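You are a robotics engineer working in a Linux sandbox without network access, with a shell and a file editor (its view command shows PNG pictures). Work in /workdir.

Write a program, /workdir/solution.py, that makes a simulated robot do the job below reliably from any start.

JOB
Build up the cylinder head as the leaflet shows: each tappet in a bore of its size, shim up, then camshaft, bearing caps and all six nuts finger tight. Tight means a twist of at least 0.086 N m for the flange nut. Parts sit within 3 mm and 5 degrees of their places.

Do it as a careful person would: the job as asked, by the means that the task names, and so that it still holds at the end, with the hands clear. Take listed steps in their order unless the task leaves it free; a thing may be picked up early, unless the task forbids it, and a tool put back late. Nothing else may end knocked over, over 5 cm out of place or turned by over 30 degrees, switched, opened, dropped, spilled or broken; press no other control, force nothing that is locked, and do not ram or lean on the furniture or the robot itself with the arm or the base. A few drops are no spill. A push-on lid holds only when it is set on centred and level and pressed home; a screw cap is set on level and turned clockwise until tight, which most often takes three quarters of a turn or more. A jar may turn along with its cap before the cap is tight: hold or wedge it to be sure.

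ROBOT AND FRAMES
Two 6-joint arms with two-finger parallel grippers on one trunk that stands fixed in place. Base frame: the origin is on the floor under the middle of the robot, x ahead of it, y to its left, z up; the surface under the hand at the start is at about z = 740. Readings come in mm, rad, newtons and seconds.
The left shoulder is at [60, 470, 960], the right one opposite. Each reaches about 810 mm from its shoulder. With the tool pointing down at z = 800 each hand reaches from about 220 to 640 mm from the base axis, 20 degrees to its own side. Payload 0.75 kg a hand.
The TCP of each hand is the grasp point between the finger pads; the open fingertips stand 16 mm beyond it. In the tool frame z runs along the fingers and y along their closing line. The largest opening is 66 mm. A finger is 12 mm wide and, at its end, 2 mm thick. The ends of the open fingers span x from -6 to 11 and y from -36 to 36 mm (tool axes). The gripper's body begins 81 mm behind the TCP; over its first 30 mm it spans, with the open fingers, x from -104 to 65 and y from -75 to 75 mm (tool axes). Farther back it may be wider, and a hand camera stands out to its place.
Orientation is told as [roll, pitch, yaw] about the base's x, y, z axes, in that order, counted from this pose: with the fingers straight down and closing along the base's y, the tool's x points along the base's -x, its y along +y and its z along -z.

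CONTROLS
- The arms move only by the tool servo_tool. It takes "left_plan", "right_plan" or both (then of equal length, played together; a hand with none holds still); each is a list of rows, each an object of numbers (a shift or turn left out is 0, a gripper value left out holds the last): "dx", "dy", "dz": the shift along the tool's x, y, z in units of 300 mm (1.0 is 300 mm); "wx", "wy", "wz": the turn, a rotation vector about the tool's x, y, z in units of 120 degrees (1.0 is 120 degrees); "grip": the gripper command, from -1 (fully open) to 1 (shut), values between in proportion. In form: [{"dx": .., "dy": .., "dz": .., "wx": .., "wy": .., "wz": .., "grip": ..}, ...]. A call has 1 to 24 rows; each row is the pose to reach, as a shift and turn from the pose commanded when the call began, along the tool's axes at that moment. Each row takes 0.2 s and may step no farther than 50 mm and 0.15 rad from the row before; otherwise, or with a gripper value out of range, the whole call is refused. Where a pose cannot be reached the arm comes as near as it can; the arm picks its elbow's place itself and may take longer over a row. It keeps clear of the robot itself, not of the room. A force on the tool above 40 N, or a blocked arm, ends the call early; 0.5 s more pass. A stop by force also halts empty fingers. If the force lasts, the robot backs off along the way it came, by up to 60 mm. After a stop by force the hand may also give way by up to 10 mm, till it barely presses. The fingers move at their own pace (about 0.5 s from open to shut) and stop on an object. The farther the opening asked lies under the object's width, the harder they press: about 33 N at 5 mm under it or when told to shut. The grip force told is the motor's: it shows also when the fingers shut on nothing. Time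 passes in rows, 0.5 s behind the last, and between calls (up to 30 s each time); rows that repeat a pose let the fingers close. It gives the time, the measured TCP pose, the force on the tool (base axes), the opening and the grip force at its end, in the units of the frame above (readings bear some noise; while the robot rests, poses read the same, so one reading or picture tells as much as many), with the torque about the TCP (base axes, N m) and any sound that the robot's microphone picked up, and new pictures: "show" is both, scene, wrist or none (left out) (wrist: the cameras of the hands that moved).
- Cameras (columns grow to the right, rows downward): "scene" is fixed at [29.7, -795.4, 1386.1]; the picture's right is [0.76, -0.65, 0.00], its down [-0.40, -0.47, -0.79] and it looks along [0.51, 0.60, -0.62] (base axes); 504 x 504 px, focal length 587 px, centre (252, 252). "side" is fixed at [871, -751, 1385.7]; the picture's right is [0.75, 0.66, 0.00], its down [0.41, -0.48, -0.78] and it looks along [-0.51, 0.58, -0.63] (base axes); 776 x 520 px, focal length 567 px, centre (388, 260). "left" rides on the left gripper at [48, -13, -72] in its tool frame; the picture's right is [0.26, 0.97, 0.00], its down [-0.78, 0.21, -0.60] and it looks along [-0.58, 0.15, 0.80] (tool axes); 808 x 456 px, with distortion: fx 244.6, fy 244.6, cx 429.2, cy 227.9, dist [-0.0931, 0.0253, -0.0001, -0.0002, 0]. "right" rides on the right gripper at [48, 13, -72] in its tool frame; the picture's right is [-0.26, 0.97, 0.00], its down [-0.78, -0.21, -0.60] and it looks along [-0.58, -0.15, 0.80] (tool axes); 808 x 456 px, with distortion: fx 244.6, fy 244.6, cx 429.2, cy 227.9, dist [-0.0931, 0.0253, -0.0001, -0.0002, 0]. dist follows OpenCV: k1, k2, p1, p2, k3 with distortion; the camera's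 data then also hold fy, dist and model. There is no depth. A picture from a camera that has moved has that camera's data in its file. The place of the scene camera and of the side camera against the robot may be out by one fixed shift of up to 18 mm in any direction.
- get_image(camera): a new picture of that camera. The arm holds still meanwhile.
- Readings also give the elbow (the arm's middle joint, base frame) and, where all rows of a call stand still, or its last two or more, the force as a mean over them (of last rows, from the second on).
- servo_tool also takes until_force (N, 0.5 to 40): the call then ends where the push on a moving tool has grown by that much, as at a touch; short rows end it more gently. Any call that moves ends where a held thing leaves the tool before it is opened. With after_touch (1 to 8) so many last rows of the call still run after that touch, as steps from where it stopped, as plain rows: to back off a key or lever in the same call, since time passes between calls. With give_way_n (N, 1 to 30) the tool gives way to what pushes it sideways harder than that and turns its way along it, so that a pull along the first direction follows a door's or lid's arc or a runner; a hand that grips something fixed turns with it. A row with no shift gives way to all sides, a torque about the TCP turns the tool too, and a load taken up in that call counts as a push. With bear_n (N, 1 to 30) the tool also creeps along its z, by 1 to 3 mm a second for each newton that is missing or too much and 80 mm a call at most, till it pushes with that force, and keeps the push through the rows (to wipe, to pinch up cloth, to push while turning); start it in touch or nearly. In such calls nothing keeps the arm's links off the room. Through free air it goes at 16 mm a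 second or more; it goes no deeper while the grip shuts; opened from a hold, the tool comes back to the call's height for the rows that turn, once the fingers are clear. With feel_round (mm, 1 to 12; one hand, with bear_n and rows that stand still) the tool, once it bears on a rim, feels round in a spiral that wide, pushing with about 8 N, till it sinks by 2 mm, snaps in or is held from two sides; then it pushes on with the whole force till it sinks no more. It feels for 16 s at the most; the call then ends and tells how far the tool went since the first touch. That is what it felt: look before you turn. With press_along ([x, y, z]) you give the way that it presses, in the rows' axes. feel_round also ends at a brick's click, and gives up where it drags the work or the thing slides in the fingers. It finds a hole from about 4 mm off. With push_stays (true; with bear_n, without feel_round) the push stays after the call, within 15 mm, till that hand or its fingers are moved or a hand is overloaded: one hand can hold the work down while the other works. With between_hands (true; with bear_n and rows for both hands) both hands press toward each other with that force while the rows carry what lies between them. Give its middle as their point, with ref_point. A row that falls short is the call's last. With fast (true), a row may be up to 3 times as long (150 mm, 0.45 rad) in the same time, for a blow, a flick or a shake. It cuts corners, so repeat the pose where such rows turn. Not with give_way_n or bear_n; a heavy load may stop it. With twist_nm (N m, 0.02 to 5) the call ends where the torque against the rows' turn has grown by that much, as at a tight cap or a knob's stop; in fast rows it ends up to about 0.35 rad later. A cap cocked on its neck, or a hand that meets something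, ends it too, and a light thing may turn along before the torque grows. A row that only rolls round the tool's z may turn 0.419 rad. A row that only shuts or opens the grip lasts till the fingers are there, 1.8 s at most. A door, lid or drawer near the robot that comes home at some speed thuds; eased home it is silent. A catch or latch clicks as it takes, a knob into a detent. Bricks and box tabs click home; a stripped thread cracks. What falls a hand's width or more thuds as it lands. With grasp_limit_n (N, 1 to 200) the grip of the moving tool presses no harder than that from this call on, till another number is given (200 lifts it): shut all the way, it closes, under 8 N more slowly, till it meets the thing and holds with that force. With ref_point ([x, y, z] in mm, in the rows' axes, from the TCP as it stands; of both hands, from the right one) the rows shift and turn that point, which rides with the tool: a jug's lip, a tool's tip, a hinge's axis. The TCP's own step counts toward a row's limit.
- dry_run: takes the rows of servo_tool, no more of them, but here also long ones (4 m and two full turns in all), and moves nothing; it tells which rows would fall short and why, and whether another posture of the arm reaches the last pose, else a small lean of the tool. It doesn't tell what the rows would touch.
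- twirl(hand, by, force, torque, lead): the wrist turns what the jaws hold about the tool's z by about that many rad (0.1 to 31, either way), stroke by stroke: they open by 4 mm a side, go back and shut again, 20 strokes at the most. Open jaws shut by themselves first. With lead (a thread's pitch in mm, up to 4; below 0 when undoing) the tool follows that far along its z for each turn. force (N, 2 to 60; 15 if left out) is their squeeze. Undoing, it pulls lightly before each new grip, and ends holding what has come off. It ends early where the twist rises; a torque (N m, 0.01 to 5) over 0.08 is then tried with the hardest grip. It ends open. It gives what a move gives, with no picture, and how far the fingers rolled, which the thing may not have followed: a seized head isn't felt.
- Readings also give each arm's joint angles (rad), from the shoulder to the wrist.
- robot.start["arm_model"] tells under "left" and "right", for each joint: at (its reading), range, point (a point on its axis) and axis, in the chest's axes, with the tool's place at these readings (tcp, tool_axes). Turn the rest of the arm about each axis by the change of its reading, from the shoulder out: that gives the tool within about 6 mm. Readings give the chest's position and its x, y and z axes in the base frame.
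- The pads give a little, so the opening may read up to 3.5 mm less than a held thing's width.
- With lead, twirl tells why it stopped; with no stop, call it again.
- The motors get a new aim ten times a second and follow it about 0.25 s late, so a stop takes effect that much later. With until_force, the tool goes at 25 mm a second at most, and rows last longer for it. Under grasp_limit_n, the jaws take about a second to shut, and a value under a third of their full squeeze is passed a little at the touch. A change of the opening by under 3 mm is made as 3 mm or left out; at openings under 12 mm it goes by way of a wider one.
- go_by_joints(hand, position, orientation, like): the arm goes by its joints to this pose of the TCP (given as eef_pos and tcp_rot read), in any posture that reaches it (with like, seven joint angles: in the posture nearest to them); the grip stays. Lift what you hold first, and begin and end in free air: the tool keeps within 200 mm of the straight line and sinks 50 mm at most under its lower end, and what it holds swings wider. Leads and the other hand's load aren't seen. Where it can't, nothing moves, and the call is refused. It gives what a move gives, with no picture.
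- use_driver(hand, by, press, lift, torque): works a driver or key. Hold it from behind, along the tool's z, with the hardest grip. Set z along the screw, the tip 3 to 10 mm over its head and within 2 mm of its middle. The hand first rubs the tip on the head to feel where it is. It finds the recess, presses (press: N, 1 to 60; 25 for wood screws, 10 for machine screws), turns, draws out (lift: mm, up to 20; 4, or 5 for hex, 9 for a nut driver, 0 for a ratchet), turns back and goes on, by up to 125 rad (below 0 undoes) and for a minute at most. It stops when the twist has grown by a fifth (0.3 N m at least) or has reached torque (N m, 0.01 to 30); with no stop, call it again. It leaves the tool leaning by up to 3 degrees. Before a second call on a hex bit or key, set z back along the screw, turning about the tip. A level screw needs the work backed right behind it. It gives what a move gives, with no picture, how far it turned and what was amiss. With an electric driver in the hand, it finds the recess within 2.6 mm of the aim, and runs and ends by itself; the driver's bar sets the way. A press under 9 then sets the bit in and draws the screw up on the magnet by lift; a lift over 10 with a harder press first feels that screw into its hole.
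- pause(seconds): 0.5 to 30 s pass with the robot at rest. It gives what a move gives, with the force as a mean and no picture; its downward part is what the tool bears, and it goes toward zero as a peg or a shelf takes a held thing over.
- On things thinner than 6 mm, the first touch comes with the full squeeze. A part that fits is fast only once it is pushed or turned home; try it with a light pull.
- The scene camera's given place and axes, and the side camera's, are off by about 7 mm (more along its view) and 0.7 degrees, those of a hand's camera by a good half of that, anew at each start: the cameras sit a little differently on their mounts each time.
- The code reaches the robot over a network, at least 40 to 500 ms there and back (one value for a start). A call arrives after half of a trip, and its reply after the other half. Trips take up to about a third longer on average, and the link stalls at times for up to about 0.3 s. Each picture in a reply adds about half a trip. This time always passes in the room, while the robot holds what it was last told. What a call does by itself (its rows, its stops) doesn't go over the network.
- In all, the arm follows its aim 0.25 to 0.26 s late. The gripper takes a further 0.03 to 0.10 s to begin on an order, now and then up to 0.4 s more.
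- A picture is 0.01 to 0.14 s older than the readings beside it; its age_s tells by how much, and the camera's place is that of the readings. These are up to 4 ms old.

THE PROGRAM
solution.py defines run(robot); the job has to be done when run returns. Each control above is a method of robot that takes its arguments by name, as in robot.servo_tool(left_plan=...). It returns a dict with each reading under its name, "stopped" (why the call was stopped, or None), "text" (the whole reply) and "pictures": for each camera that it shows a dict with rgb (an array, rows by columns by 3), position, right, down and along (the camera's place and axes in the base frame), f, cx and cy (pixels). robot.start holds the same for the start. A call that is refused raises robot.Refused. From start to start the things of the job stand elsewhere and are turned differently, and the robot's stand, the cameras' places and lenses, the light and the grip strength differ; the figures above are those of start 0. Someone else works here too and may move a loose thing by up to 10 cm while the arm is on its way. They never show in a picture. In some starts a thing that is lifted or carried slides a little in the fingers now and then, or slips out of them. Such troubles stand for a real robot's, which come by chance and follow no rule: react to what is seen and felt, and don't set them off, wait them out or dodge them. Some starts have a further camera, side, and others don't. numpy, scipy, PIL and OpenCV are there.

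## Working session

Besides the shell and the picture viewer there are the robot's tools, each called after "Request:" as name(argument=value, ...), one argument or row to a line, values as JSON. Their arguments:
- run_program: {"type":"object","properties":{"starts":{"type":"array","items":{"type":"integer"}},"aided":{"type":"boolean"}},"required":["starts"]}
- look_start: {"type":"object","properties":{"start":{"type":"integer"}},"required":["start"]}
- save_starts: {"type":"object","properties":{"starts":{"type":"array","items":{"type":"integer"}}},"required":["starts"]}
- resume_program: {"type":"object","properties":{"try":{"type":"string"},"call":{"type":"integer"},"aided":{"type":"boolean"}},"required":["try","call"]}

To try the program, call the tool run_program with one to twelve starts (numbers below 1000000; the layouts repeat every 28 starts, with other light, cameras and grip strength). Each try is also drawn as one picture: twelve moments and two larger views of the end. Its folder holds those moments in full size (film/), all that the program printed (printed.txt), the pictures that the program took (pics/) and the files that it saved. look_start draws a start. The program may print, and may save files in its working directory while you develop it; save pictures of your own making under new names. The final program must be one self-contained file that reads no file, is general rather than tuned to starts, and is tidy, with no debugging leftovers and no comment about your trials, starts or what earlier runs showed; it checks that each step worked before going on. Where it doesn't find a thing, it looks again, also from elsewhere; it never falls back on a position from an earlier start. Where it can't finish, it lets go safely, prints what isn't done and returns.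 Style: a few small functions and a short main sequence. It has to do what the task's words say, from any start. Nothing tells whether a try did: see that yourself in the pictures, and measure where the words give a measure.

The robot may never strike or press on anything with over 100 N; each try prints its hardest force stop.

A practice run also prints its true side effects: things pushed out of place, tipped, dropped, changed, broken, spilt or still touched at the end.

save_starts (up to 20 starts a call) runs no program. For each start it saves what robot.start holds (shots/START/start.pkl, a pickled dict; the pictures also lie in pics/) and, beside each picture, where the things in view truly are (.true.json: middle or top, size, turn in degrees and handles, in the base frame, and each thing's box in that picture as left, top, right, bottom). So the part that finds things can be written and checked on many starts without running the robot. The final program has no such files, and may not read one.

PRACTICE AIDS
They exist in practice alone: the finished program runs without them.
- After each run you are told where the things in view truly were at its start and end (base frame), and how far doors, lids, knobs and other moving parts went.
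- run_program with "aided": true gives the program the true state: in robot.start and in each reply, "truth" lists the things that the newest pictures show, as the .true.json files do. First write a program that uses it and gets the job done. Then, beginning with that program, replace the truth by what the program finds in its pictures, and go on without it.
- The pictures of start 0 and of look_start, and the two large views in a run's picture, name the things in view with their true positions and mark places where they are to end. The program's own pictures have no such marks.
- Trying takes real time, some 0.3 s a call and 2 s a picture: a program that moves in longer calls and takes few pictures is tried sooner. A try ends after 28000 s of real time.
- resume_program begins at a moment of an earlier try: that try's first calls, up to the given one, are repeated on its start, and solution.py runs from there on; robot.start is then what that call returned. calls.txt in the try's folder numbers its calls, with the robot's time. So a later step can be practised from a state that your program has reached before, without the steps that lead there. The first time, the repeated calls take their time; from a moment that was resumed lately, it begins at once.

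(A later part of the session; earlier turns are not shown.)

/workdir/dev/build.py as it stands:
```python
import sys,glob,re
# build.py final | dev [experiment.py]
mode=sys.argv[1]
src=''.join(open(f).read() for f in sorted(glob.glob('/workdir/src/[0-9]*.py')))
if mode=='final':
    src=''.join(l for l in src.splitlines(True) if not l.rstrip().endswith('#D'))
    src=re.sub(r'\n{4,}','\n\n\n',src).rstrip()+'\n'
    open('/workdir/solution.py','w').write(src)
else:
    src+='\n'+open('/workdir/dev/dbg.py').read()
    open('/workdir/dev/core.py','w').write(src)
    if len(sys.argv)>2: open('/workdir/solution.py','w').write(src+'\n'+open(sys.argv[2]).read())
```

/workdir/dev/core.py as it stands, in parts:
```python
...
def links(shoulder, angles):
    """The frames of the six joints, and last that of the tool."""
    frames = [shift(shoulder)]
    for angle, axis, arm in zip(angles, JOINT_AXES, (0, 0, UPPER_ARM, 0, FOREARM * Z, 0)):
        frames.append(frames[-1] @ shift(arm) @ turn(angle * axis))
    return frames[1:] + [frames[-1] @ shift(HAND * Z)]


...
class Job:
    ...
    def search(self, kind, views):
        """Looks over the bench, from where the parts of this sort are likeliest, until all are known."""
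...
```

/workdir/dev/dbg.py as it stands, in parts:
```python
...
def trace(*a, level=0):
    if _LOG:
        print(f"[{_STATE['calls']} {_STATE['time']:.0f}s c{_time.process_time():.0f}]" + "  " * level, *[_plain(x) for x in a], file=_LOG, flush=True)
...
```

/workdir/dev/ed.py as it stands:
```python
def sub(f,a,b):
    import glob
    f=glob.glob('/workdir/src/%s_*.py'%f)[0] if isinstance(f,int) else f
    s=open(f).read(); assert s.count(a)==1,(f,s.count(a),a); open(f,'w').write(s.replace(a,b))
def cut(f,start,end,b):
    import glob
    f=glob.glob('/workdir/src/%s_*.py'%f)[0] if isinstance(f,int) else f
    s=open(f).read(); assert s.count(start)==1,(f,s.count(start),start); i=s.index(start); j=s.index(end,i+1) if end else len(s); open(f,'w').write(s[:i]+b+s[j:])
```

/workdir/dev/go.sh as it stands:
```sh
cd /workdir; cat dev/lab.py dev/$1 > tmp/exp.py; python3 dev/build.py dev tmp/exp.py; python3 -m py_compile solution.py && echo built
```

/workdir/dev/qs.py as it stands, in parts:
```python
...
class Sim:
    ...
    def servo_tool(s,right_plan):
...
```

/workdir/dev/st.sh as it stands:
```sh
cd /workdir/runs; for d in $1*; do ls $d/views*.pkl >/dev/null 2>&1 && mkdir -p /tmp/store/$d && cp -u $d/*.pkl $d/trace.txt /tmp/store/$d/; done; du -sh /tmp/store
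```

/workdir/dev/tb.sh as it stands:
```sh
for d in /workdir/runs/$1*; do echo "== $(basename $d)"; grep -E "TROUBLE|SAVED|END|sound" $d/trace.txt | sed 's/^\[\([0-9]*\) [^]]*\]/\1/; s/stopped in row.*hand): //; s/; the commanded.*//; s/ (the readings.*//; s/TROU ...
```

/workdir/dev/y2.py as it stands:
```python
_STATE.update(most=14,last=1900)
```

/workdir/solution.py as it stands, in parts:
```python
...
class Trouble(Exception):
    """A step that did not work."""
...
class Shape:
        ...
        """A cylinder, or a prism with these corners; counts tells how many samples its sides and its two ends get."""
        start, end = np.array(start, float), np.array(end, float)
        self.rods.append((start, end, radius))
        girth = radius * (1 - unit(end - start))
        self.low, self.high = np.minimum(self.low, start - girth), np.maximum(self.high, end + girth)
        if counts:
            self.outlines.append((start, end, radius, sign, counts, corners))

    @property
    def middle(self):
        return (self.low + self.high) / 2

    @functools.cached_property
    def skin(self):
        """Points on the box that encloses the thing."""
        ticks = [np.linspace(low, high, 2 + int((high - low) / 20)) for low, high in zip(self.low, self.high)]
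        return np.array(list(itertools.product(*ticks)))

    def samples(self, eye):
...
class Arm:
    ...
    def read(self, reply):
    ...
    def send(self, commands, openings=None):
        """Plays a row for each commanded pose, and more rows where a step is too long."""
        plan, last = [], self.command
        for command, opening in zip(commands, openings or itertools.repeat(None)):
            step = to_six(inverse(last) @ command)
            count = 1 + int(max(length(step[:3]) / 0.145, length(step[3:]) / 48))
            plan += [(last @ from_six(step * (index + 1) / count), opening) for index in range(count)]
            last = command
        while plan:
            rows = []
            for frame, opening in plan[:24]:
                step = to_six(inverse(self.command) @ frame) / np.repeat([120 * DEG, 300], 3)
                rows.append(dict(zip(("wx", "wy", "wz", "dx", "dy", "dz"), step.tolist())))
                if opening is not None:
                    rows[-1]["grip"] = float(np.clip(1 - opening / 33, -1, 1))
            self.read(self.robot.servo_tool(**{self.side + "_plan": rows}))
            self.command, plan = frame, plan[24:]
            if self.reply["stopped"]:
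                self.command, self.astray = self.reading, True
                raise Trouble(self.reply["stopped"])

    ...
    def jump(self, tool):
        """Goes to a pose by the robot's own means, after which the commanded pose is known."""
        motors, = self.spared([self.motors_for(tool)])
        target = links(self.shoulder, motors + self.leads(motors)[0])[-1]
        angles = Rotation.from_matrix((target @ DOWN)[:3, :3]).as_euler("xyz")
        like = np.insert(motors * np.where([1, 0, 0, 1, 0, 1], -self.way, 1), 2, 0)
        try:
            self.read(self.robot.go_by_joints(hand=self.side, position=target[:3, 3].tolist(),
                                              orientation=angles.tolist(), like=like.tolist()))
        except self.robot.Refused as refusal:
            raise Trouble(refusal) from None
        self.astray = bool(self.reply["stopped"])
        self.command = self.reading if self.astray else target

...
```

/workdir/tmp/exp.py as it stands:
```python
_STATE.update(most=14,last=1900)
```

```bash
cd /workdir && sed -i 's/most=14/most=18/' dev/y2.py && sh dev/go.sh y2.py && rm -rf tmp/src_040 && cp -r src tmp/src_040
```

```text
built
```

Request:
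run_program(
  starts=[114,116,120,121,122,124,125,126,127,128,132,135],
  aided=true,
)

```text
start 114: the program ran to its end; ended at 2330 s after 1125 calls; force stops 0; side effects: none; picture: runs/040_start114/film.png
truly, at the start (base frame, mm): large tappet middle [382.0, 295.0, 757.0], turned -102.0 degrees; small tappet middle [368.0, 226.0, 757.0], turned -102.0 degrees; large tappet middle [307.0, 239.0, 757.0], turned -102.0 degrees; small tappet middle [443.0, 282.0, 757.0], turned -102.0 degrees; large tappet middle [321.0, 308.0, 757.0], turned -102.0 degrees; small tappet middle [428.0, 214.0, 757.0], turned -102.0 degrees; camshaft middle [293.0, -45.0, 780.0], turned -93.0 degrees; bearing cap middle [532.0, -298.0, 754.0], turned -94.0 degrees; bearing cap middle [528.0, -356.0, 754.0], turned -94.0 degrees; bearing cap middle [524.0, -414.0, 754.0], turned -94.0 degrees; flange nut middle [453.0, -293.0, 750.0], turned -94.0 degrees; flange nut middle [407.0, -290.0, 750.0], turned -94.0 degrees; flange nut middle [449.0, -351.0, 750.0], turned -94.0 degrees; flange nut middle [403.0, -347.0, 750.0], turned -94.0 degrees; flange nut middle [445.0, -408.0, 750.0], turned -94.0 degrees; flange nut middle [399.0, -405.0, 750.0], turned -94.0 degrees
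truly, at the end (base frame, mm): large tappet middle [450.0, -34.0, 811.0], turned 4.0 degrees; small tappet middle [450.0, -86.0, 811.0], turned 40.0 degrees; large tappet middle [450.0, -126.0, 811.0], turned 176.0 degrees; small tappet middle [450.0, 6.0, 811.0], turned -13.0 degrees; large tappet middle [450.0, 58.0, 811.0], turned 0.0 degrees; small tappet middle [450.0, -178.0, 811.0], turned -43.0 degrees; camshaft middle [450.0, -42.0, 842.0], turned -90.0 degrees; bearing cap middle [450.0, -152.0, 852.0], turned -91.0 degrees; bearing cap middle [450.0, -61.0, 852.0], turned -90.0 degrees; bearing cap middle [450.0, 32.0, 852.0], turned 90.0 degrees; flange nut middle [473.0, -152.0, 868.0], turned 19.0 degrees; flange nut middle [473.0, -60.0, 868.0], turned 170.0 degrees; flange nut middle [473.0, 32.0, 868.0], turned -161.0 degrees; flange nut middle [427.0, -152.0, 868.0], turned -39.0 degrees; flange nut middle [427.0, 32.0, 868.0], turned -169.0 degrees; flange nut middle [427.0, -60.0, 868.0], turned 170.0 degrees

start 116: the program ran to its end; ended at 2748 s after 1363 calls; force stops 0; side effects: none; picture: runs/040_start116/film.png
truly, at the start (base frame, mm): large tappet middle [489.0, 311.0, 757.0], turned -124.0 degrees; small tappet middle [450.0, 253.0, 757.0], turned -124.0 degrees; large tappet middle [398.0, 288.0, 757.0], turned -124.0 degrees; small tappet middle [540.0, 277.0, 757.0], turned -124.0 degrees; large tappet middle [438.0, 346.0, 757.0], turned -124.0 degrees; small tappet middle [501.0, 219.0, 757.0], turned -124.0 degrees; camshaft middle [455.0, -244.0, 763.0], turned 175.0 degrees; bearing cap middle [528.0, -318.0, 754.0], turned -97.0 degrees; bearing cap middle [521.0, -375.0, 754.0], turned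 -97.0 degrees; bearing cap middle [513.0, -433.0, 754.0], turned -97.0 degrees; flange nut middle [450.0, -307.0, 750.0], turned -97.0 degrees; flange nut middle [404.0, -301.0, 750.0], turned -97.0 degrees; flange nut middle [442.0, -365.0, 750.0], turned -97.0 degrees; flange nut middle [397.0, -359.0, 750.0], turned -97.0 degrees; flange nut middle [435.0, -422.0, 750.0], turned -97.0 degrees; flange nut middle [389.0, -417.0, 750.0], turned -97.0 degrees
truly, at the end (base frame, mm): large tappet middle [450.0, 16.0, 811.0], turned -114.0 degrees; small tappet middle [450.0, -128.0, 811.0], turned 133.0 degrees; large tappet middle [450.0, -76.0, 811.0], turned -71.0 degrees; small tappet middle [450.0, -36.0, 811.0], turned -174.0 degrees; large tappet middle [450.0, 108.0, 811.0], turned -35.0 degrees; small tappet middle [450.0, 56.0, 811.0], turned 66.0 degrees; camshaft middle [450.0, 8.0, 842.0], turned -90.0 degrees; bearing cap middle [450.0, -102.0, 852.0], turned -90.0 degrees; bearing cap middle [450.0, -10.0, 852.0], turned 90.0 degrees; bearing cap middle [450.0, 82.0, 852.0], turned 91.0 degrees; flange nut middle [473.0, -102.0, 868.0], turned -178.0 degrees; flange nut middle [473.0, -10.0, 868.0], turned 172.0 degrees; flange nut middle [427.0, -102.0, 868.0], turned 21.0 degrees; flange nut middle [473.0, 82.0, 868.0], turned -178.0 degrees; flange nut middle [427.0, 82.0, 868.0], turned -137.0 degrees; flange nut middle [427.0, -10.0, 868.0], turned 173.0 degrees

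start 120: the program ran to its end; ended at 2608 s after 1393 calls; force stops 0; side effects: none; picture: runs/040_start120/film.png
truly, at the start (base frame, mm): large tappet middle [495.0, 288.0, 757.0], turned -57.0 degrees; small tappet middle [533.0, 229.0, 757.0], turned -57.0 degrees; large tappet middle [481.0, 195.0, 757.0], turned -57.0 degrees; small tappet middle [547.0, 321.0, 757.0], turned -57.0 degrees; large tappet middle [443.0, 254.0, 757.0], turned -57.0 degrees; small tappet middle [585.0, 262.0, 757.0], turned -57.0 degrees; camshaft middle [371.0, -91.0, 780.0], turned -89.0 degrees; bearing cap middle [647.0, -370.0, 754.0], turned -109.0 degrees; bearing cap middle [628.0, -425.0, 754.0], turned -109.0 degrees; bearing cap middle [609.0, -479.0, 754.0], turned -109.0 degrees; flange nut middle [572.0, -344.0, 750.0], turned -109.0 degrees; flange nut middle [529.0, -329.0, 750.0], turned -109.0 degrees; flange nut middle [553.0, -399.0, 750.0], turned -109.0 degrees; flange nut middle [510.0, -383.0, 750.0], turned -109.0 degrees; flange nut middle [534.0, -453.0, 750.0], turned -109.0 degrees; flange nut middle [491.0, -438.0, 750.0], turned -109.0 degrees
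truly, at the end (base frame, mm): large tappet middle [550.0, 58.0, 811.0], turned -2.0 degrees; small tappet middle [550.0, -178.0, 811.0], turned -58.0 degrees; large tappet middle [550.0, -126.0, 811.0], turned -38.0 degrees; small tappet middle [550.0, 6.0, 811.0], turned -85.0 degrees; large tappet middle [550.0, -34.0, 811.0], turned -26.0 degrees; small tappet middle [550.0, -86.0, 811.0], turned 24.0 degrees; camshaft middle [550.0, -42.0, 842.0], turned -90.0 degrees; bearing cap middle [550.0, -152.0, 852.0], turned -91.0 degrees; bearing cap middle [550.0, -60.0, 852.0], turned -89.0 degrees; bearing cap middle [550.0, 31.0, 852.0], turned 90.0 degrees; flange nut middle [573.0, -60.0, 868.0], turned -70.0 degrees; flange nut middle [573.0, -152.0, 868.0], turned 179.0 degrees; flange nut middle [527.0, -152.0, 868.0], turned -130.0 degrees; flange nut middle [573.0, 32.0, 868.0], turned 173.0 degrees; flange nut middle [527.0, 32.0, 868.0], turned 9.0 degrees; flange nut middle [527.0, -60.0, 868.0], turned -1.0 degrees

start 121: the program ran to its end; ended at 2404 s after 1184 calls; force stops 0; side effects: none; picture: runs/040_start121/film.png
truly, at the start (base frame, mm): large tappet middle [499.0, 229.0, 757.0], turned -121.0 degrees; small tappet middle [463.0, 169.0, 757.0], turned -121.0 degrees; large tappet middle [409.0, 201.0, 757.0], turned -121.0 degrees; small tappet middle [552.0, 197.0, 757.0], turned -121.0 degrees; large tappet middle [446.0, 261.0, 757.0], turned -121.0 degrees; small tappet middle [516.0, 137.0, 757.0], turned -121.0 degrees; camshaft middle [274.0, -62.0, 780.0], turned -93.0 degrees; bearing cap middle [444.0, -397.0, 754.0], turned -103.0 degrees; bearing cap middle [431.0, -453.0, 754.0], turned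 -103.0 degrees; bearing cap middle [418.0, -510.0, 754.0], turned -103.0 degrees; flange nut middle [367.0, -379.0, 750.0], turned -103.0 degrees; flange nut middle [322.0, -369.0, 750.0], turned -103.0 degrees; flange nut middle [354.0, -436.0, 750.0], turned -103.0 degrees; flange nut middle [309.0, -425.0, 750.0], turned -103.0 degrees; flange nut middle [341.0, -492.0, 750.0], turned -103.0 degrees; flange nut middle [296.0, -482.0, 750.0], turned -103.0 degrees
truly, at the end (base frame, mm): large tappet middle [450.0, -84.0, 811.0], turned 122.0 degrees; small tappet middle [450.0, -136.0, 811.0], turned -178.0 degrees; large tappet middle [450.0, -176.0, 811.0], turned -149.0 degrees; small tappet middle [450.0, -44.0, 811.0], turned -146.0 degrees; large tappet middle [450.0, 8.0, 811.0], turned -68.0 degrees; small tappet middle [450.0, -228.0, 811.0], turned -139.0 degrees; camshaft middle [450.0, -92.0, 842.0], turned -90.0 degrees; bearing cap middle [450.0, -202.0, 852.0], turned -91.0 degrees; bearing cap middle [450.0, -109.0, 852.0], turned 90.0 degrees; bearing cap middle [450.0, -19.0, 852.0], turned 90.0 degrees; flange nut middle [473.0, -202.0, 868.0], turned 33.0 degrees; flange nut middle [473.0, -110.0, 868.0], turned 91.0 degrees; flange nut middle [473.0, -18.0, 868.0], turned 111.0 degrees; flange nut middle [427.0, -202.0, 868.0], turned 23.0 degrees; flange nut middle [427.0, -110.0, 868.0], turned 82.0 degrees; flange nut middle [427.0, -18.0, 868.0], turned 172.0 degrees

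start 122: the program ran to its end; ended at 2706 s after 1210 calls; force stops 0; side effects: none; picture: runs/040_start122/film.png
truly, at the start (base frame, mm): large tappet middle [509.0, 360.0, 757.0], turned -100.0 degrees; small tappet middle [497.0, 291.0, 757.0], turned -100.0 degrees; large tappet middle [436.0, 302.0, 757.0], turned -100.0 degrees; small tappet middle [570.0, 350.0, 757.0], turned -100.0 degrees; large tappet middle [448.0, 371.0, 757.0], turned -100.0 degrees; small tappet middle [558.0, 281.0, 757.0], turned -100.0 degrees; camshaft middle [327.0, 52.0, 780.0], turned -89.0 degrees; bearing cap middle [577.0, -233.0, 754.0], turned -74.0 degrees; bearing cap middle [594.0, -289.0, 754.0], turned -74.0 degrees; bearing cap middle [610.0, -345.0, 754.0], turned -74.0 degrees; flange nut middle [502.0, -255.0, 750.0], turned -74.0 degrees; flange nut middle [457.0, -268.0, 750.0], turned -74.0 degrees; flange nut middle [518.0, -311.0, 750.0], turned -74.0 degrees; flange nut middle [474.0, -324.0, 750.0], turned -74.0 degrees; flange nut middle [534.0, -367.0, 750.0], turned -74.0 degrees; flange nut middle [490.0, -380.0, 750.0], turned -74.0 degrees
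truly, at the end (base frame, mm): large tappet middle [500.0, 66.0, 811.0], turned 126.0 degrees; small tappet middle [500.0, 14.0, 811.0], turned -89.0 degrees; large tappet middle [500.0, -26.0, 811.0], turned 120.0 degrees; small tappet middle [500.0, 106.0, 811.0], turned 6.0 degrees; large tappet middle [500.0, 158.0, 811.0], turned -9.0 degrees; small tappet middle [500.0, -78.0, 811.0], turned -95.0 degrees; camshaft middle [500.0, 59.0, 842.0], turned -90.0 degrees; bearing cap middle [500.0, -51.0, 852.0], turned -90.0 degrees; bearing cap middle [500.0, 39.0, 852.0], turned 90.0 degrees; bearing cap middle [500.0, 133.0, 852.0], turned 90.0 degrees; flange nut middle [523.0, -52.0, 868.0], turned 14.0 degrees; flange nut middle [523.0, 40.0, 868.0], turned 25.0 degrees; flange nut middle [523.0, 132.0, 868.0], turned -14.0 degrees; flange nut middle [477.0, -52.0, 868.0], turned -177.0 degrees; flange nut middle [477.0, 40.0, 868.0], turned -107.0 degrees; flange nut middle [477.0, 132.0, 868.0], turned 25.0 degrees

start 124: the program ran to its end; ended at 2384 s after 1255 calls; force stops 0; side effects: none; picture: runs/040_start124/film.png
truly, at the start (base frame, mm): large tappet middle [539.0, 359.0, 757.0], turned -70.0 degrees; small tappet middle [562.0, 293.0, 757.0], turned -70.0 degrees; large tappet middle [504.0, 272.0, 757.0], turned -70.0 degrees; small tappet middle [597.0, 379.0, 757.0], turned -70.0 degrees; large tappet middle [480.0, 338.0, 757.0], turned -70.0 degrees; small tappet middle [621.0, 313.0, 757.0], turned -70.0 degrees; camshaft middle [413.0, 6.0, 780.0], turned -95.0 degrees; bearing cap middle [681.0, -296.0, 754.0], turned -122.0 degrees; bearing cap middle [650.0, -345.0, 754.0], turned -122.0 degrees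; bearing cap middle [619.0, -394.0, 754.0], turned -122.0 degrees; flange nut middle [615.0, -254.0, 750.0], turned -122.0 degrees; flange nut middle [576.0, -229.0, 750.0], turned -122.0 degrees; flange nut middle [584.0, -303.0, 750.0], turned -122.0 degrees; flange nut middle [545.0, -278.0, 750.0], turned -122.0 degrees; flange nut middle [553.0, -352.0, 750.0], turned -122.0 degrees; flange nut middle [514.0, -327.0, 750.0], turned -122.0 degrees
truly, at the end (base frame, mm): large tappet middle [600.0, 108.0, 811.0], turned -55.0 degrees; small tappet middle [600.0, -128.0, 811.0], turned -90.0 degrees; large tappet middle [600.0, -76.0, 811.0], turned -6.0 degrees; small tappet middle [600.0, 56.0, 811.0], turned -40.0 degrees; large tappet middle [600.0, 16.0, 811.0], turned 175.0 degrees; small tappet middle [600.0, -36.0, 811.0], turned -8.0 degrees; camshaft middle [600.0, 8.0, 842.0], turned -90.0 degrees; bearing cap middle [600.0, -102.0, 852.0], turned -90.0 degrees; bearing cap middle [599.0, -10.0, 852.0], turned -90.0 degrees; bearing cap middle [601.0, 81.0, 852.0], turned 90.0 degrees; flange nut middle [623.0, -10.0, 868.0], turned -167.0 degrees; flange nut middle [623.0, -102.0, 868.0], turned -179.0 degrees; flange nut middle [577.0, -102.0, 868.0], turned -179.0 degrees; flange nut middle [623.0, 82.0, 868.0], turned -65.0 degrees; flange nut middle [577.0, 82.0, 868.0], turned -49.0 degrees; flange nut middle [577.0, -10.0, 868.0], turned -178.0 degrees

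start 125: the program ran to its end; ended at 2537 s after 1222 calls; force stops 0; side effects: none; picture: runs/040_start125/film.png
truly, at the start (base frame, mm): large tappet middle [540.0, 319.0, 757.0], turned -125.0 degrees; small tappet middle [500.0, 261.0, 757.0], turned -125.0 degrees; large tappet middle [449.0, 297.0, 757.0], turned -125.0 degrees; small tappet middle [591.0, 283.0, 757.0], turned -125.0 degrees; large tappet middle [489.0, 354.0, 757.0], turned -125.0 degrees; small tappet middle [551.0, 226.0, 757.0], turned -125.0 degrees; camshaft middle [380.0, -94.0, 780.0], turned -100.0 degrees; bearing cap middle [551.0, -375.0, 754.0], turned -113.0 degrees; bearing cap middle [528.0, -429.0, 754.0], turned -113.0 degrees; bearing cap middle [505.0, -482.0, 754.0], turned -113.0 degrees; flange nut middle [478.0, -344.0, 750.0], turned -113.0 degrees; flange nut middle [436.0, -326.0, 750.0], turned -113.0 degrees; flange nut middle [455.0, -398.0, 750.0], turned -113.0 degrees; flange nut middle [413.0, -379.0, 750.0], turned -113.0 degrees; flange nut middle [432.0, -451.0, 750.0], turned -113.0 degrees; flange nut middle [390.0, -433.0, 750.0], turned -113.0 degrees
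truly, at the end (base frame, mm): large tappet middle [550.0, -34.0, 811.0], turned 136.0 degrees; small tappet middle [550.0, -86.0, 811.0], turned -15.0 degrees; large tappet middle [550.0, -126.0, 811.0], turned -165.0 degrees; small tappet middle [550.0, 6.0, 811.0], turned -143.0 degrees; large tappet middle [550.0, 58.0, 811.0], turned 104.0 degrees; small tappet middle [550.0, -178.0, 811.0], turned -35.0 degrees; camshaft middle [550.0, -42.0, 842.0], turned -90.0 degrees; bearing cap middle [550.0, -151.0, 852.0], turned -90.0 degrees; bearing cap middle [550.0, -60.0, 852.0], turned -90.0 degrees; bearing cap middle [550.0, 31.0, 852.0], turned -90.0 degrees; flange nut middle [573.0, -152.0, 868.0], turned -177.0 degrees; flange nut middle [573.0, -60.0, 868.0], turned 4.0 degrees; flange nut middle [527.0, -152.0, 868.0], turned 23.0 degrees; flange nut middle [573.0, 32.0, 868.0], turned -176.0 degrees; flange nut middle [527.0, 32.0, 868.0], turned -8.0 degrees; flange nut middle [527.0, -60.0, 868.0], turned 32.0 degrees

start 126: the program ran to its end; ended at 2592 s after 1317 calls; force stops 0; side effects: none; picture: runs/040_start126/film.png
truly, at the start (base frame, mm): large tappet middle [611.0, 257.0, 757.0], turned -74.0 degrees; small tappet middle [631.0, 189.0, 757.0], turned -74.0 degrees; large tappet middle [571.0, 172.0, 757.0], turned -74.0 degrees; small tappet middle [670.0, 274.0, 757.0], turned -74.0 degrees; large tappet middle [551.0, 239.0, 757.0], turned -74.0 degrees; small tappet middle [690.0, 207.0, 757.0], turned -74.0 degrees; camshaft middle [430.0, -67.0, 780.0], turned -90.0 degrees; bearing cap middle [545.0, -381.0, 754.0], turned -89.0 degrees; bearing cap middle [546.0, -439.0, 754.0], turned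 -89.0 degrees; bearing cap middle [547.0, -497.0, 754.0], turned -89.0 degrees; flange nut middle [466.0, -382.0, 750.0], turned -89.0 degrees; flange nut middle [420.0, -383.0, 750.0], turned -89.0 degrees; flange nut middle [467.0, -440.0, 750.0], turned -89.0 degrees; flange nut middle [421.0, -441.0, 750.0], turned -89.0 degrees; flange nut middle [468.0, -498.0, 750.0], turned -89.0 degrees; flange nut middle [422.0, -499.0, 750.0], turned -89.0 degrees
truly, at the end (base frame, mm): large tappet middle [600.0, 8.0, 811.0], turned -73.0 degrees; small tappet middle [600.0, -228.0, 811.0], turned -2.0 degrees; large tappet middle [600.0, -176.0, 812.0], turned -3.0 degrees; small tappet middle [600.0, -44.0, 811.0], turned -22.0 degrees; large tappet middle [600.0, -84.0, 811.0], turned -23.0 degrees; small tappet middle [600.0, -136.0, 811.0], turned -68.0 degrees; camshaft middle [600.0, -92.0, 842.0], turned -90.0 degrees; bearing cap middle [600.0, -203.0, 852.0], turned -90.0 degrees; bearing cap middle [600.0, -111.0, 852.0], turned -90.0 degrees; bearing cap middle [600.0, -18.0, 852.0], turned 91.0 degrees; flange nut middle [623.0, -202.0, 868.0], turned 172.0 degrees; flange nut middle [623.0, -110.0, 868.0], turned 2.0 degrees; flange nut middle [623.0, -18.0, 868.0], turned -107.0 degrees; flange nut middle [577.0, -202.0, 868.0], turned 14.0 degrees; flange nut middle [577.0, -110.0, 868.0], turned 33.0 degrees; flange nut middle [577.0, -18.0, 868.0], turned -117.0 degrees

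start 127: the program ran to its end; ended at 2263 s after 1130 calls; force stops 0; side effects: none; picture: runs/040_start127/film.png
truly, at the start (base frame, mm): large tappet middle [527.0, 367.0, 757.0], turned -111.0 degrees; small tappet middle [502.0, 301.0, 757.0], turned -111.0 degrees; large tappet middle [444.0, 324.0, 757.0], turned -111.0 degrees; small tappet middle [585.0, 345.0, 757.0], turned -111.0 degrees; large tappet middle [469.0, 389.0, 757.0], turned -111.0 degrees; small tappet middle [560.0, 279.0, 757.0], turned -111.0 degrees; camshaft middle [352.0, 42.0, 780.0], turned -93.0 degrees; bearing cap middle [569.0, -260.0, 754.0], turned -94.0 degrees; bearing cap middle [565.0, -318.0, 754.0], turned -94.0 degrees; bearing cap middle [561.0, -376.0, 754.0], turned -94.0 degrees; flange nut middle [491.0, -254.0, 750.0], turned -94.0 degrees; flange nut middle [445.0, -251.0, 750.0], turned -94.0 degrees; flange nut middle [486.0, -312.0, 750.0], turned -94.0 degrees; flange nut middle [440.0, -308.0, 750.0], turned -94.0 degrees; flange nut middle [482.0, -370.0, 750.0], turned -94.0 degrees; flange nut middle [436.0, -366.0, 750.0], turned -94.0 degrees
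truly, at the end (base frame, mm): large tappet middle [500.0, 66.0, 811.0], turned -113.0 degrees; small tappet middle [500.0, 14.0, 811.0], turned -129.0 degrees; large tappet middle [500.0, -26.0, 811.0], turned 140.0 degrees; small tappet middle [500.0, 106.0, 811.0], turned -12.0 degrees; large tappet middle [500.0, 158.0, 811.0], turned 136.0 degrees; small tappet middle [500.0, -78.0, 811.0], turned -44.0 degrees; camshaft middle [500.0, 59.0, 842.0], turned -90.0 degrees; bearing cap middle [500.0, -52.0, 852.0], turned -90.0 degrees; bearing cap middle [500.0, 39.0, 852.0], turned -90.0 degrees; bearing cap middle [500.0, 132.0, 852.0], turned -90.0 degrees; flange nut middle [523.0, -52.0, 868.0], turned 179.0 degrees; flange nut middle [523.0, 40.0, 868.0], turned -159.0 degrees; flange nut middle [523.0, 132.0, 868.0], turned -10.0 degrees; flange nut middle [477.0, -52.0, 868.0], turned 9.0 degrees; flange nut middle [477.0, 132.0, 868.0], turned 19.0 degrees; flange nut middle [477.0, 40.0, 868.0], turned -171.0 degrees

start 128: the program ran to its end; ended at 2258 s after 1086 calls; force stops 0; side effects: none; picture: runs/040_start128/film.png
truly, at the start (base frame, mm): large tappet middle [451.0, 213.0, 757.0], turned -72.0 degrees; small tappet middle [473.0, 147.0, 757.0], turned -72.0 degrees; large tappet middle [415.0, 127.0, 757.0], turned -72.0 degrees; small tappet middle [510.0, 233.0, 757.0], turned -72.0 degrees; large tappet middle [393.0, 194.0, 757.0], turned -72.0 degrees; small tappet middle [532.0, 166.0, 757.0], turned -72.0 degrees; camshaft middle [392.0, -115.0, 780.0], turned -86.0 degrees; bearing cap middle [533.0, -384.0, 754.0], turned -78.0 degrees; bearing cap middle [545.0, -441.0, 754.0], turned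 -78.0 degrees; bearing cap middle [557.0, -498.0, 754.0], turned -78.0 degrees; flange nut middle [456.0, -400.0, 750.0], turned -78.0 degrees; flange nut middle [411.0, -410.0, 750.0], turned -78.0 degrees; flange nut middle [468.0, -457.0, 750.0], turned -78.0 degrees; flange nut middle [423.0, -466.0, 750.0], turned -78.0 degrees; flange nut middle [479.0, -514.0, 750.0], turned -78.0 degrees; flange nut middle [434.0, -523.0, 750.0], turned -78.0 degrees
truly, at the end (base frame, mm): large tappet middle [550.0, -84.0, 811.0], turned -47.0 degrees; small tappet middle [550.0, -228.0, 811.0], turned -41.0 degrees; large tappet middle [550.0, -176.0, 811.0], turned -176.0 degrees; small tappet middle [550.0, -44.0, 811.0], turned -167.0 degrees; large tappet middle [550.0, 8.0, 811.0], turned -19.0 degrees; small tappet middle [550.0, -136.0, 811.0], turned -74.0 degrees; camshaft middle [550.0, -91.0, 842.0], turned -90.0 degrees; bearing cap middle [550.0, -202.0, 852.0], turned -91.0 degrees; bearing cap middle [550.0, -110.0, 852.0], turned -91.0 degrees; bearing cap middle [550.0, -18.0, 852.0], turned -90.0 degrees; flange nut middle [573.0, -202.0, 868.0], turned 59.0 degrees; flange nut middle [573.0, -110.0, 868.0], turned 89.0 degrees; flange nut middle [573.0, -18.0, 868.0], turned -111.0 degrees; flange nut middle [527.0, -202.0, 868.0], turned 148.0 degrees; flange nut middle [527.0, -110.0, 868.0], turned 58.0 degrees; flange nut middle [527.0, -18.0, 868.0], turned 58.0 degrees

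start 132: the program ran to its end; ended at 2634 s after 1188 calls; force stops 0; side effects: none; picture: runs/040_start132/film.png
truly, at the start (base frame, mm): large tappet middle [428.0, 262.0, 757.0], turned -67.0 degrees; small tappet middle [455.0, 197.0, 757.0], turned -67.0 degrees; large tappet middle [398.0, 174.0, 757.0], turned -67.0 degrees; small tappet middle [485.0, 286.0, 757.0], turned -67.0 degrees; large tappet middle [371.0, 238.0, 757.0], turned -67.0 degrees; small tappet middle [512.0, 221.0, 757.0], turned -67.0 degrees; camshaft middle [340.0, -72.0, 780.0], turned -82.0 degrees; bearing cap middle [456.0, -324.0, 754.0], turned -59.0 degrees; bearing cap middle [486.0, -374.0, 754.0], turned -59.0 degrees; bearing cap middle [515.0, -424.0, 754.0], turned -59.0 degrees; flange nut middle [388.0, -364.0, 750.0], turned -59.0 degrees; flange nut middle [348.0, -388.0, 750.0], turned -59.0 degrees; flange nut middle [418.0, -414.0, 750.0], turned -59.0 degrees; flange nut middle [378.0, -438.0, 750.0], turned -59.0 degrees; flange nut middle [447.0, -464.0, 750.0], turned -59.0 degrees; flange nut middle [408.0, -487.0, 750.0], turned -59.0 degrees
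truly, at the end (base frame, mm): large tappet middle [500.0, 8.0, 811.0], turned -17.0 degrees; small tappet middle [500.0, -228.0, 811.0], turned -163.0 degrees; large tappet middle [500.0, -176.0, 811.0], turned 47.0 degrees; small tappet middle [500.0, -44.0, 811.0], turned -105.0 degrees; large tappet middle [500.0, -84.0, 811.0], turned -13.0 degrees; small tappet middle [500.0, -136.0, 811.0], turned -26.0 degrees; camshaft middle [500.0, -92.0, 842.0], turned -90.0 degrees; bearing cap middle [500.0, -203.0, 852.0], turned -90.0 degrees; bearing cap middle [500.0, -111.0, 852.0], turned -90.0 degrees; bearing cap middle [501.0, -18.0, 852.0], turned -89.0 degrees; flange nut middle [523.0, -202.0, 868.0], turned 143.0 degrees; flange nut middle [523.0, -18.0, 868.0], turned 149.0 degrees; flange nut middle [523.0, -110.0, 868.0], turned 157.0 degrees; flange nut middle [477.0, -202.0, 868.0], turned 18.0 degrees; flange nut middle [477.0, -110.0, 868.0], turned -143.0 degrees; flange nut middle [477.0, -18.0, 868.0], turned 157.0 degrees

start 135: the program ran to its end; ended at 2482 s after 1149 calls; force stops 0; side effects: none; picture: runs/040_start135/film.png
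truly, at the start (base frame, mm): large tappet middle [658.0, 279.0, 757.0], turned -128.0 degrees; small tappet middle [615.0, 224.0, 757.0], turned -128.0 degrees; large tappet middle [566.0, 262.0, 757.0], turned -128.0 degrees; small tappet middle [707.0, 241.0, 757.0], turned -128.0 degrees; large tappet middle [609.0, 317.0, 757.0], turned -128.0 degrees; small tappet middle [664.0, 186.0, 757.0], turned -128.0 degrees; camshaft middle [434.0, -86.0, 780.0], turned -92.0 degrees; bearing cap middle [647.0, -371.0, 754.0], turned -102.0 degrees; bearing cap middle [634.0, -427.0, 754.0], turned -102.0 degrees; bearing cap middle [622.0, -484.0, 754.0], turned -102.0 degrees; flange nut middle [570.0, -354.0, 750.0], turned -102.0 degrees; flange nut middle [525.0, -344.0, 750.0], turned -102.0 degrees; flange nut middle [557.0, -410.0, 750.0], turned -102.0 degrees; flange nut middle [512.0, -400.0, 750.0], turned -102.0 degrees; flange nut middle [545.0, -467.0, 750.0], turned -102.0 degrees; flange nut middle [500.0, -457.0, 750.0], turned -102.0 degrees
truly, at the end (base frame, mm): large tappet middle [600.0, -34.0, 811.0], turned -137.0 degrees; small tappet middle [600.0, -86.0, 811.0], turned -128.0 degrees; large tappet middle [600.0, -126.0, 811.0], turned -160.0 degrees; small tappet middle [600.0, 6.0, 811.0], turned -154.0 degrees; large tappet middle [600.0, 58.0, 811.0], turned 143.0 degrees; small tappet middle [600.0, -178.0, 811.0], turned -112.0 degrees; camshaft middle [600.0, -41.0, 842.0], turned -90.0 degrees; bearing cap middle [600.0, -152.0, 852.0], turned -90.0 degrees; bearing cap middle [600.0, -60.0, 852.0], turned -91.0 degrees; bearing cap middle [600.0, 32.0, 852.0], turned 90.0 degrees; flange nut middle [623.0, -152.0, 868.0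], turned 1.0 degrees; flange nut middle [623.0, -60.0, 868.0], turned 6.0 degrees; flange nut middle [577.0, -152.0, 868.0], turned -8.0 degrees; flange nut middle [623.0, 32.0, 868.0], turned 13.0 degrees; flange nut middle [577.0, 32.0, 868.0], turned -118.0 degrees; flange nut middle [577.0, -60.0, 868.0], turned 3.0 degrees
```

```bash
cd /workdir; sh dev/st.sh 040; sh dev/tb.sh 040; for f in runs/040*/trace.txt; do echo "$(echo $f | cut -d/ -f2 | sed 's/_start/:/') $(grep -E ' inspect .*842.0\]|PLAN camshaft' $f | sed 's/.*PLAN camshaft [^]]*\] \(.\)[a-z]* \([0-9.]*\).*/\1\2/; s/.*inspect ([^)]*) \[\([^ ]*\) .*tilt \([0-9]*\).*/(\1|\2)/' | tr '\n' ' ') $(tail -1 $f)"; done; grep -h " inspect " runs/040*/trace.txt | grep "81[12].0\]" | sed 's/.*tilt \([0-9]*\).*/\1/' | sort | uniq -c
```

```text
4.4G	/tmp/store
== 040_start114
#f #0 #1 #2 #3 #4 #5 #6 #7 #8 #9 [515 flange nut has turned] #10 #11 #12 #13 #14 #15 [1125 END 0] 
== 040_start116
#f #0 #1 #2 [198 held thing left the tool] #3 #4 [431 small tappet is not where it was] #5 #6 #7 #8 #9 #10 [866 flange nut has turned] #11 #12 #13 #14 #15 [1363 END 0] 
== 040_start120
#f #0 [128 large tappet is not where it was] #1 [190 held thing left the tool] [214 held thing left the tool] #2 #3 #4 #5 #6 #7 #8 [681 held thing left the tool] #9 #10 #11 #12 #13 #14 #15 [1393 END 0] 
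== 040_start121
#f #0 [122 large tappet is not where it was] #1 #2 #3 #4 #5 #6 #7 #8 #9 #10 [682 flange nut has turned] #11 #12 #13 [985 flange nut has turned] #14 #15 [1184 END 0] 
== 040_start122
#f #0 #1 #2 #3 [234 small tappet is not where it was] #4 #5 #6 #7 #8 #9 #10 #11 #12 #13 #14 [1100 flange nut has turned] #15 [1210 END 0] 
== 040_start124
#f #0 #1 #2 #3 #4 #5 #6 #7 #8 #9 #10 #11 [838 flange nut has slid in the fingers] #12 #13 [1031 flange nut has turned] #14 #15 [1255 END 0] 
== 040_start125
#f #0 #1 #2 #3 #4 #5 #6 #7 #8 #9 #10 #11 #12 #13 #14 #15 [1222 END 0] 
== 040_start126
#f #0 [197 large tappet has slid in the fingers] #1 #2 #3 #4 #5 #6 #7 #8 #9 #10 #11 #12 #13 #14 [1214 flange nut has turned] [1221 flange nut has turned] #15 [1317 END 0] 
== 040_start127
#f #0 #1 [126 large tappet is not where it was] #2 #3 #4 #5 #6 #7 #8 #9 #10 #11 #12 #13 #14 #15 [1130 END 0] 
== 040_start128
#f #0 #1 #2 #3 #4 #5 #6 #7 #8 #9 #10 #11 #12 #13 #14 #15 [1086 END 0] 
== 040_start132
#f #0 #1 #2 #3 [302 held thing left the tool] #4 #5 #6 #7 #8 #9 [596 flange nut has turned] #10 #11 #12 #13 #14 #15 [1188 END 0] 
== 040_start135
#f #0 #1 #2 #3 #4 #5 #6 #7 #8 #9 #10 [648 flange nut has turned] #11 #12 #13 #14 [1044 flange nut has turned] #15 [1149 END 0] 
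040:114 r1.48 (1.3|3)  [1125 2330s c123] END 0
040:116 r5.55 l3.03 (-6.4|6) l1.85 (-0.9|1)  [1363 2748s c176] END 0
040:120 r2.08 (5|2) r3.19 (-2.5|3)  [1393 2608s c147] END 0
040:121 r1.54 (6|7) r1.19 (-0.5|1)  [1184 2404s c141] END 0
040:122 l1.32 (2.2|3)  [1210 2706s c124] END 0
040:124 l3.37 (-3|3)  [1255 2384s c110] END 0
040:125 r1.95 (-1|0)  [1222 2537s c120] END 0
040:126 r2.12 (3.3|4)  [1317 2592s c133] END 0
040:127 l1.31 (0.7|1)  [1130 2262s c130] END 0
040:128 r1.47 (3.3|3)  [1086 2258s c111] END 0
040:132 r1.21 (5.2|7) r1.25 (-0|0)  [1188 2634s c138] END 0
040:135 r3.3 (0.1|0)  [1149 2482s c115] END 0
     72 0
```

```bash
cd /workdir && cat > tmp/a.py <<'E'
import re,glob,numpy as np
num=lambda s:[float(x) for x in s.replace(',',' ').split()]
R=[]
for f in sorted(glob.glob('/workdir/runs/0[34][90]*/trace.txt')):
    if '/030' in f: continue
    cur=None
    for l in open(f):
        if 'TIGHTEN' in l: cur=[]
        m=re.search(r'fine (\S+) \[([^\]]*)\]',l)
        if m and cur is not None: cur.append((float(m.group(1)),num(m.group(2))[2]))
        if ' inspect ' in l and cur:
            a=np.array(cur);n=len(a);k=(n-1)%3
            free=a[k:n-3:3]
            if len(free): R.append((n/3,a[-1,0]-np.median(free[:,0]),a[-1,1]-np.median(free[:,1]),int(f.split('start')[1].split('/')[0]),int(l.split()[0][1:])))
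            else: print('short',f,l[:60])
            cur=None
R=np.array(R);np.set_printoptions(precision=2,suppress=True)
print(len(R));print(np.percentile(R[:,:3],[0,2,10,50,90,100],axis=0));print(R[np.argsort(np.abs(R[:,2]))[:8]])
E
dev/py ../tmp/a.py; grep -c -i "crack" runs/040*/trace.txt runs/039*/trace.txt | grep -v ":0"; head -5 runs/040_start114/calls.txt
```

```text
135
[[5.33 0.6  0.05]
 [5.33 0.7  0.08]
 [5.67 0.84 0.11]
 [6.   1.4  0.18]
 [6.33 1.7  0.26]
 [8.   1.9  0.33]]
[[   5.67    1.6     0.05  125.    924.  ]
 [   6.      1.5     0.07  126.    874.  ]
 [   5.67    1.7     0.07  110.    845.  ]
 [   6.      1.9     0.08  101.    805.  ]
 [   5.67    1.9     0.09  101.   1013.  ]
 [   5.67    1.6     0.1   124.   1252.  ]
 [   6.      1.6     0.1   101.    712.  ]
 [   6.33    1.6     0.11  122.    774.  ]]
1 2.0 s go_by_joints
2 3.3 s servo_tool
3 3.4 s get_image
4 4.8 s servo_tool
5 4.9 s get_image
```

```bash
cd /workdir && cat > tmp/a.py <<'E'
from core import *
import re,glob
num=lambda s:[float(x) for x in s.replace(',',' ').split()]
R=[];shown=0
for f in sorted(glob.glob('/workdir/runs/039*/trace.txt')+glob.glob('/workdir/runs/040*/trace.txt')):
    cur=None
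    for l in open(f):
        if 'TIGHTEN' in l: cur=[]
        m=re.search(r' e \[([^\]]*)\] q \[([^\]]*)\]',l)
        if m: e=num(m.group(1));q=np.array(num(m.group(2)))/1000
        m=re.search(r'fine (\S+) \[([^\]]*)\]',l)
        if m and cur is not None:
            z=links(np.zeros(3),q)[-1][:3,2];cur.append((float(m.group(1)),np.array(num(m.group(2)))@z/-z[2],e[5],np.degrees(np.arccos(-z[2]))))
        if ' inspect ' in l and cur:
            a=np.array(cur);n=len(a);k=(n-1)%3
            free=np.median(a[:n-k-1].reshape(-1,3,4),axis=0)
            d=(a[n-k-1:]-free[:k+1])
            R.append((d[-1,0],d[:,1].max(),a[n-k-1:,1].max(),free[:,1].mean(),a[:n-k-4,1].std(),d[:,2].max(),a[-1,3],int(f.split('start')[1].split('/')[0]),int(l.split()[0][1:])))
            cur=None
R=np.array(R);np.set_printoptions(precision=3,suppress=True)
print('opening rise, torque rise, torque, free torque, noise, lag rise, tilt');print(np.percentile(R[:,:7],[0,2,10,50,90,100],axis=0));print(R[np.argsort(R[:,1])[:6]])
print(np.polyfit(R[:,5],R[:,1]*np.cos(np.radians(R[:,6])),1))
E
dev/py ../tmp/a.py
```

```text
opening rise, torque rise, torque, free torque, noise, lag rise, tilt
[[ 0.6   -0.343 -0.338 -0.047  0.012  0.5    0.657]
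 [ 0.7   -0.309 -0.284 -0.043  0.014  6.68   0.817]
 [ 0.84  -0.233 -0.217 -0.031  0.018  9.     1.133]
 [ 1.4   -0.116 -0.088 -0.001  0.023 15.    12.766]
 [ 1.7    0.015  0.019  0.053  0.032 21.    32.066]
 [ 1.9    0.078  0.118  0.133  0.049 27.    50.012]]
[[   0.7     -0.343   -0.338    0.002    0.021   20.5     16.992  132.    1185.   ]
 [   1.1     -0.329   -0.282    0.023    0.022   22.      20.666  128.     702.   ]
 [   0.8     -0.314   -0.289    0.015    0.03    21.      16.071  127.    1032.   ]
 [   1.1     -0.306   -0.298   -0.005    0.018   19.       9.815  132.     791.   ]
 [   0.6     -0.304   -0.198    0.079    0.037   18.      34.664  124.     925.   ]
 [   1.1     -0.264   -0.24     0.027    0.023   18.      20.383  120.    1390.   ]]
[ 0.002 -0.134]
```

```bash
cd /workdir && sed -i 's#@z/-z\[2\]#@z/z[2]#' tmp/a.py && dev/py ../tmp/a.py
```

```text
opening rise, torque rise, torque, free torque, noise, lag rise, tilt
[[ 0.6    0.114  0.088 -0.133  0.012  0.5    0.657]
 [ 0.7    0.124  0.128 -0.104  0.014  6.68   0.817]
 [ 0.84   0.161  0.158 -0.053  0.018  9.     1.133]
 [ 1.4    0.248  0.235  0.001  0.023 15.    12.766]
 [ 1.7    0.326  0.312  0.031  0.032 21.    32.066]
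 [ 1.9    0.384  0.386  0.047  0.049 27.    50.012]]
[[   1.7      0.114    0.149    0.032    0.023    9.       1.055   89.    1001.   ]
 [   1.9      0.12     0.159    0.034    0.02     8.       2.655   87.     606.   ]
 [   1.2      0.12     0.126    0.016    0.024   17.      18.328  126.    1206.   ]
 [   0.9      0.125    0.13    -0.017    0.023   10.      19.793  122.     667.   ]
 [   1.7      0.127    0.173    0.039    0.014    9.       3.876  110.     645.   ]
 [   1.8      0.146    0.16     0.001    0.024    8.5     16.622  114.     828.   ]]
[0.008 0.11 ]
```

```bash
cd /workdir && cat > tmp/e.py <<'E'
from ed import *
sub(4,'''    @property
    def tool(self):
''','''    def order(self, control, **arguments):
        try:
            self.read(control(**arguments))
        except self.robot.Refused as refusal:
            raise Trouble(refusal) from None

    @property
    def tool(self):
''')
sub(4,'''self.read(self.robot.servo_tool(**{self.side + "_plan": rows}))''','''self.order(self.robot.servo_tool, **{self.side + "_plan": rows})''')
cut(4,'''        try:
            self.read(self.robot.go_by_joints(''','''        self.astray = bool(''','''        self.order(self.robot.go_by_joints, hand=self.side, position=target[:3, 3].tolist(),
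                   orientation=angles.tolist(), like=like.tolist())
''')
E
dev/py ../tmp/e.py; python3 dev/build.py final && python3 -m py_compile solution.py && python3 -c "import solution" && grep -n -i -E "trace|keep\(|versus|pickle|open\(|truth|#D|Spy" solution.py; awk 'length>120' solution.py; tail -22 solution.py; cp solution.py tmp/final_041.py; rm -rf tmp/src_041; cp -r src tmp/src_041
```

```text
            stops = [Stop(frame) for frame in self.scene.relays(arm.load)] + self.scene.dumps(arm)
            self.put(arm, self.scene.choose_stop(arm, arm.load, arm.hold, stops))
        arm.grip(min(arm.opening + 8, 66))
        self.park(arm)


def run(robot):
    job, undone = Job(robot), list(SEATS)
    try:
        job.persist(3, job.calibrate)
        for kind in KINDS:
            job.persist(3, job.search, kind, 8)
        for arm in job.arms:
            job.persist(3, job.find_bare_spot, arm)
        for seat in SEATS:
            job.persist(24, job.fill, seat)
            del undone[0]
    except Trouble as trouble:
        print(f"Stopped: {trouble}. Not done:", ", ".join(seat.kind.name for seat in undone))
    for arm in job.arms:
        with contextlib.suppress(Trouble):
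            job.persist(3, job.withdraw, arm)
```

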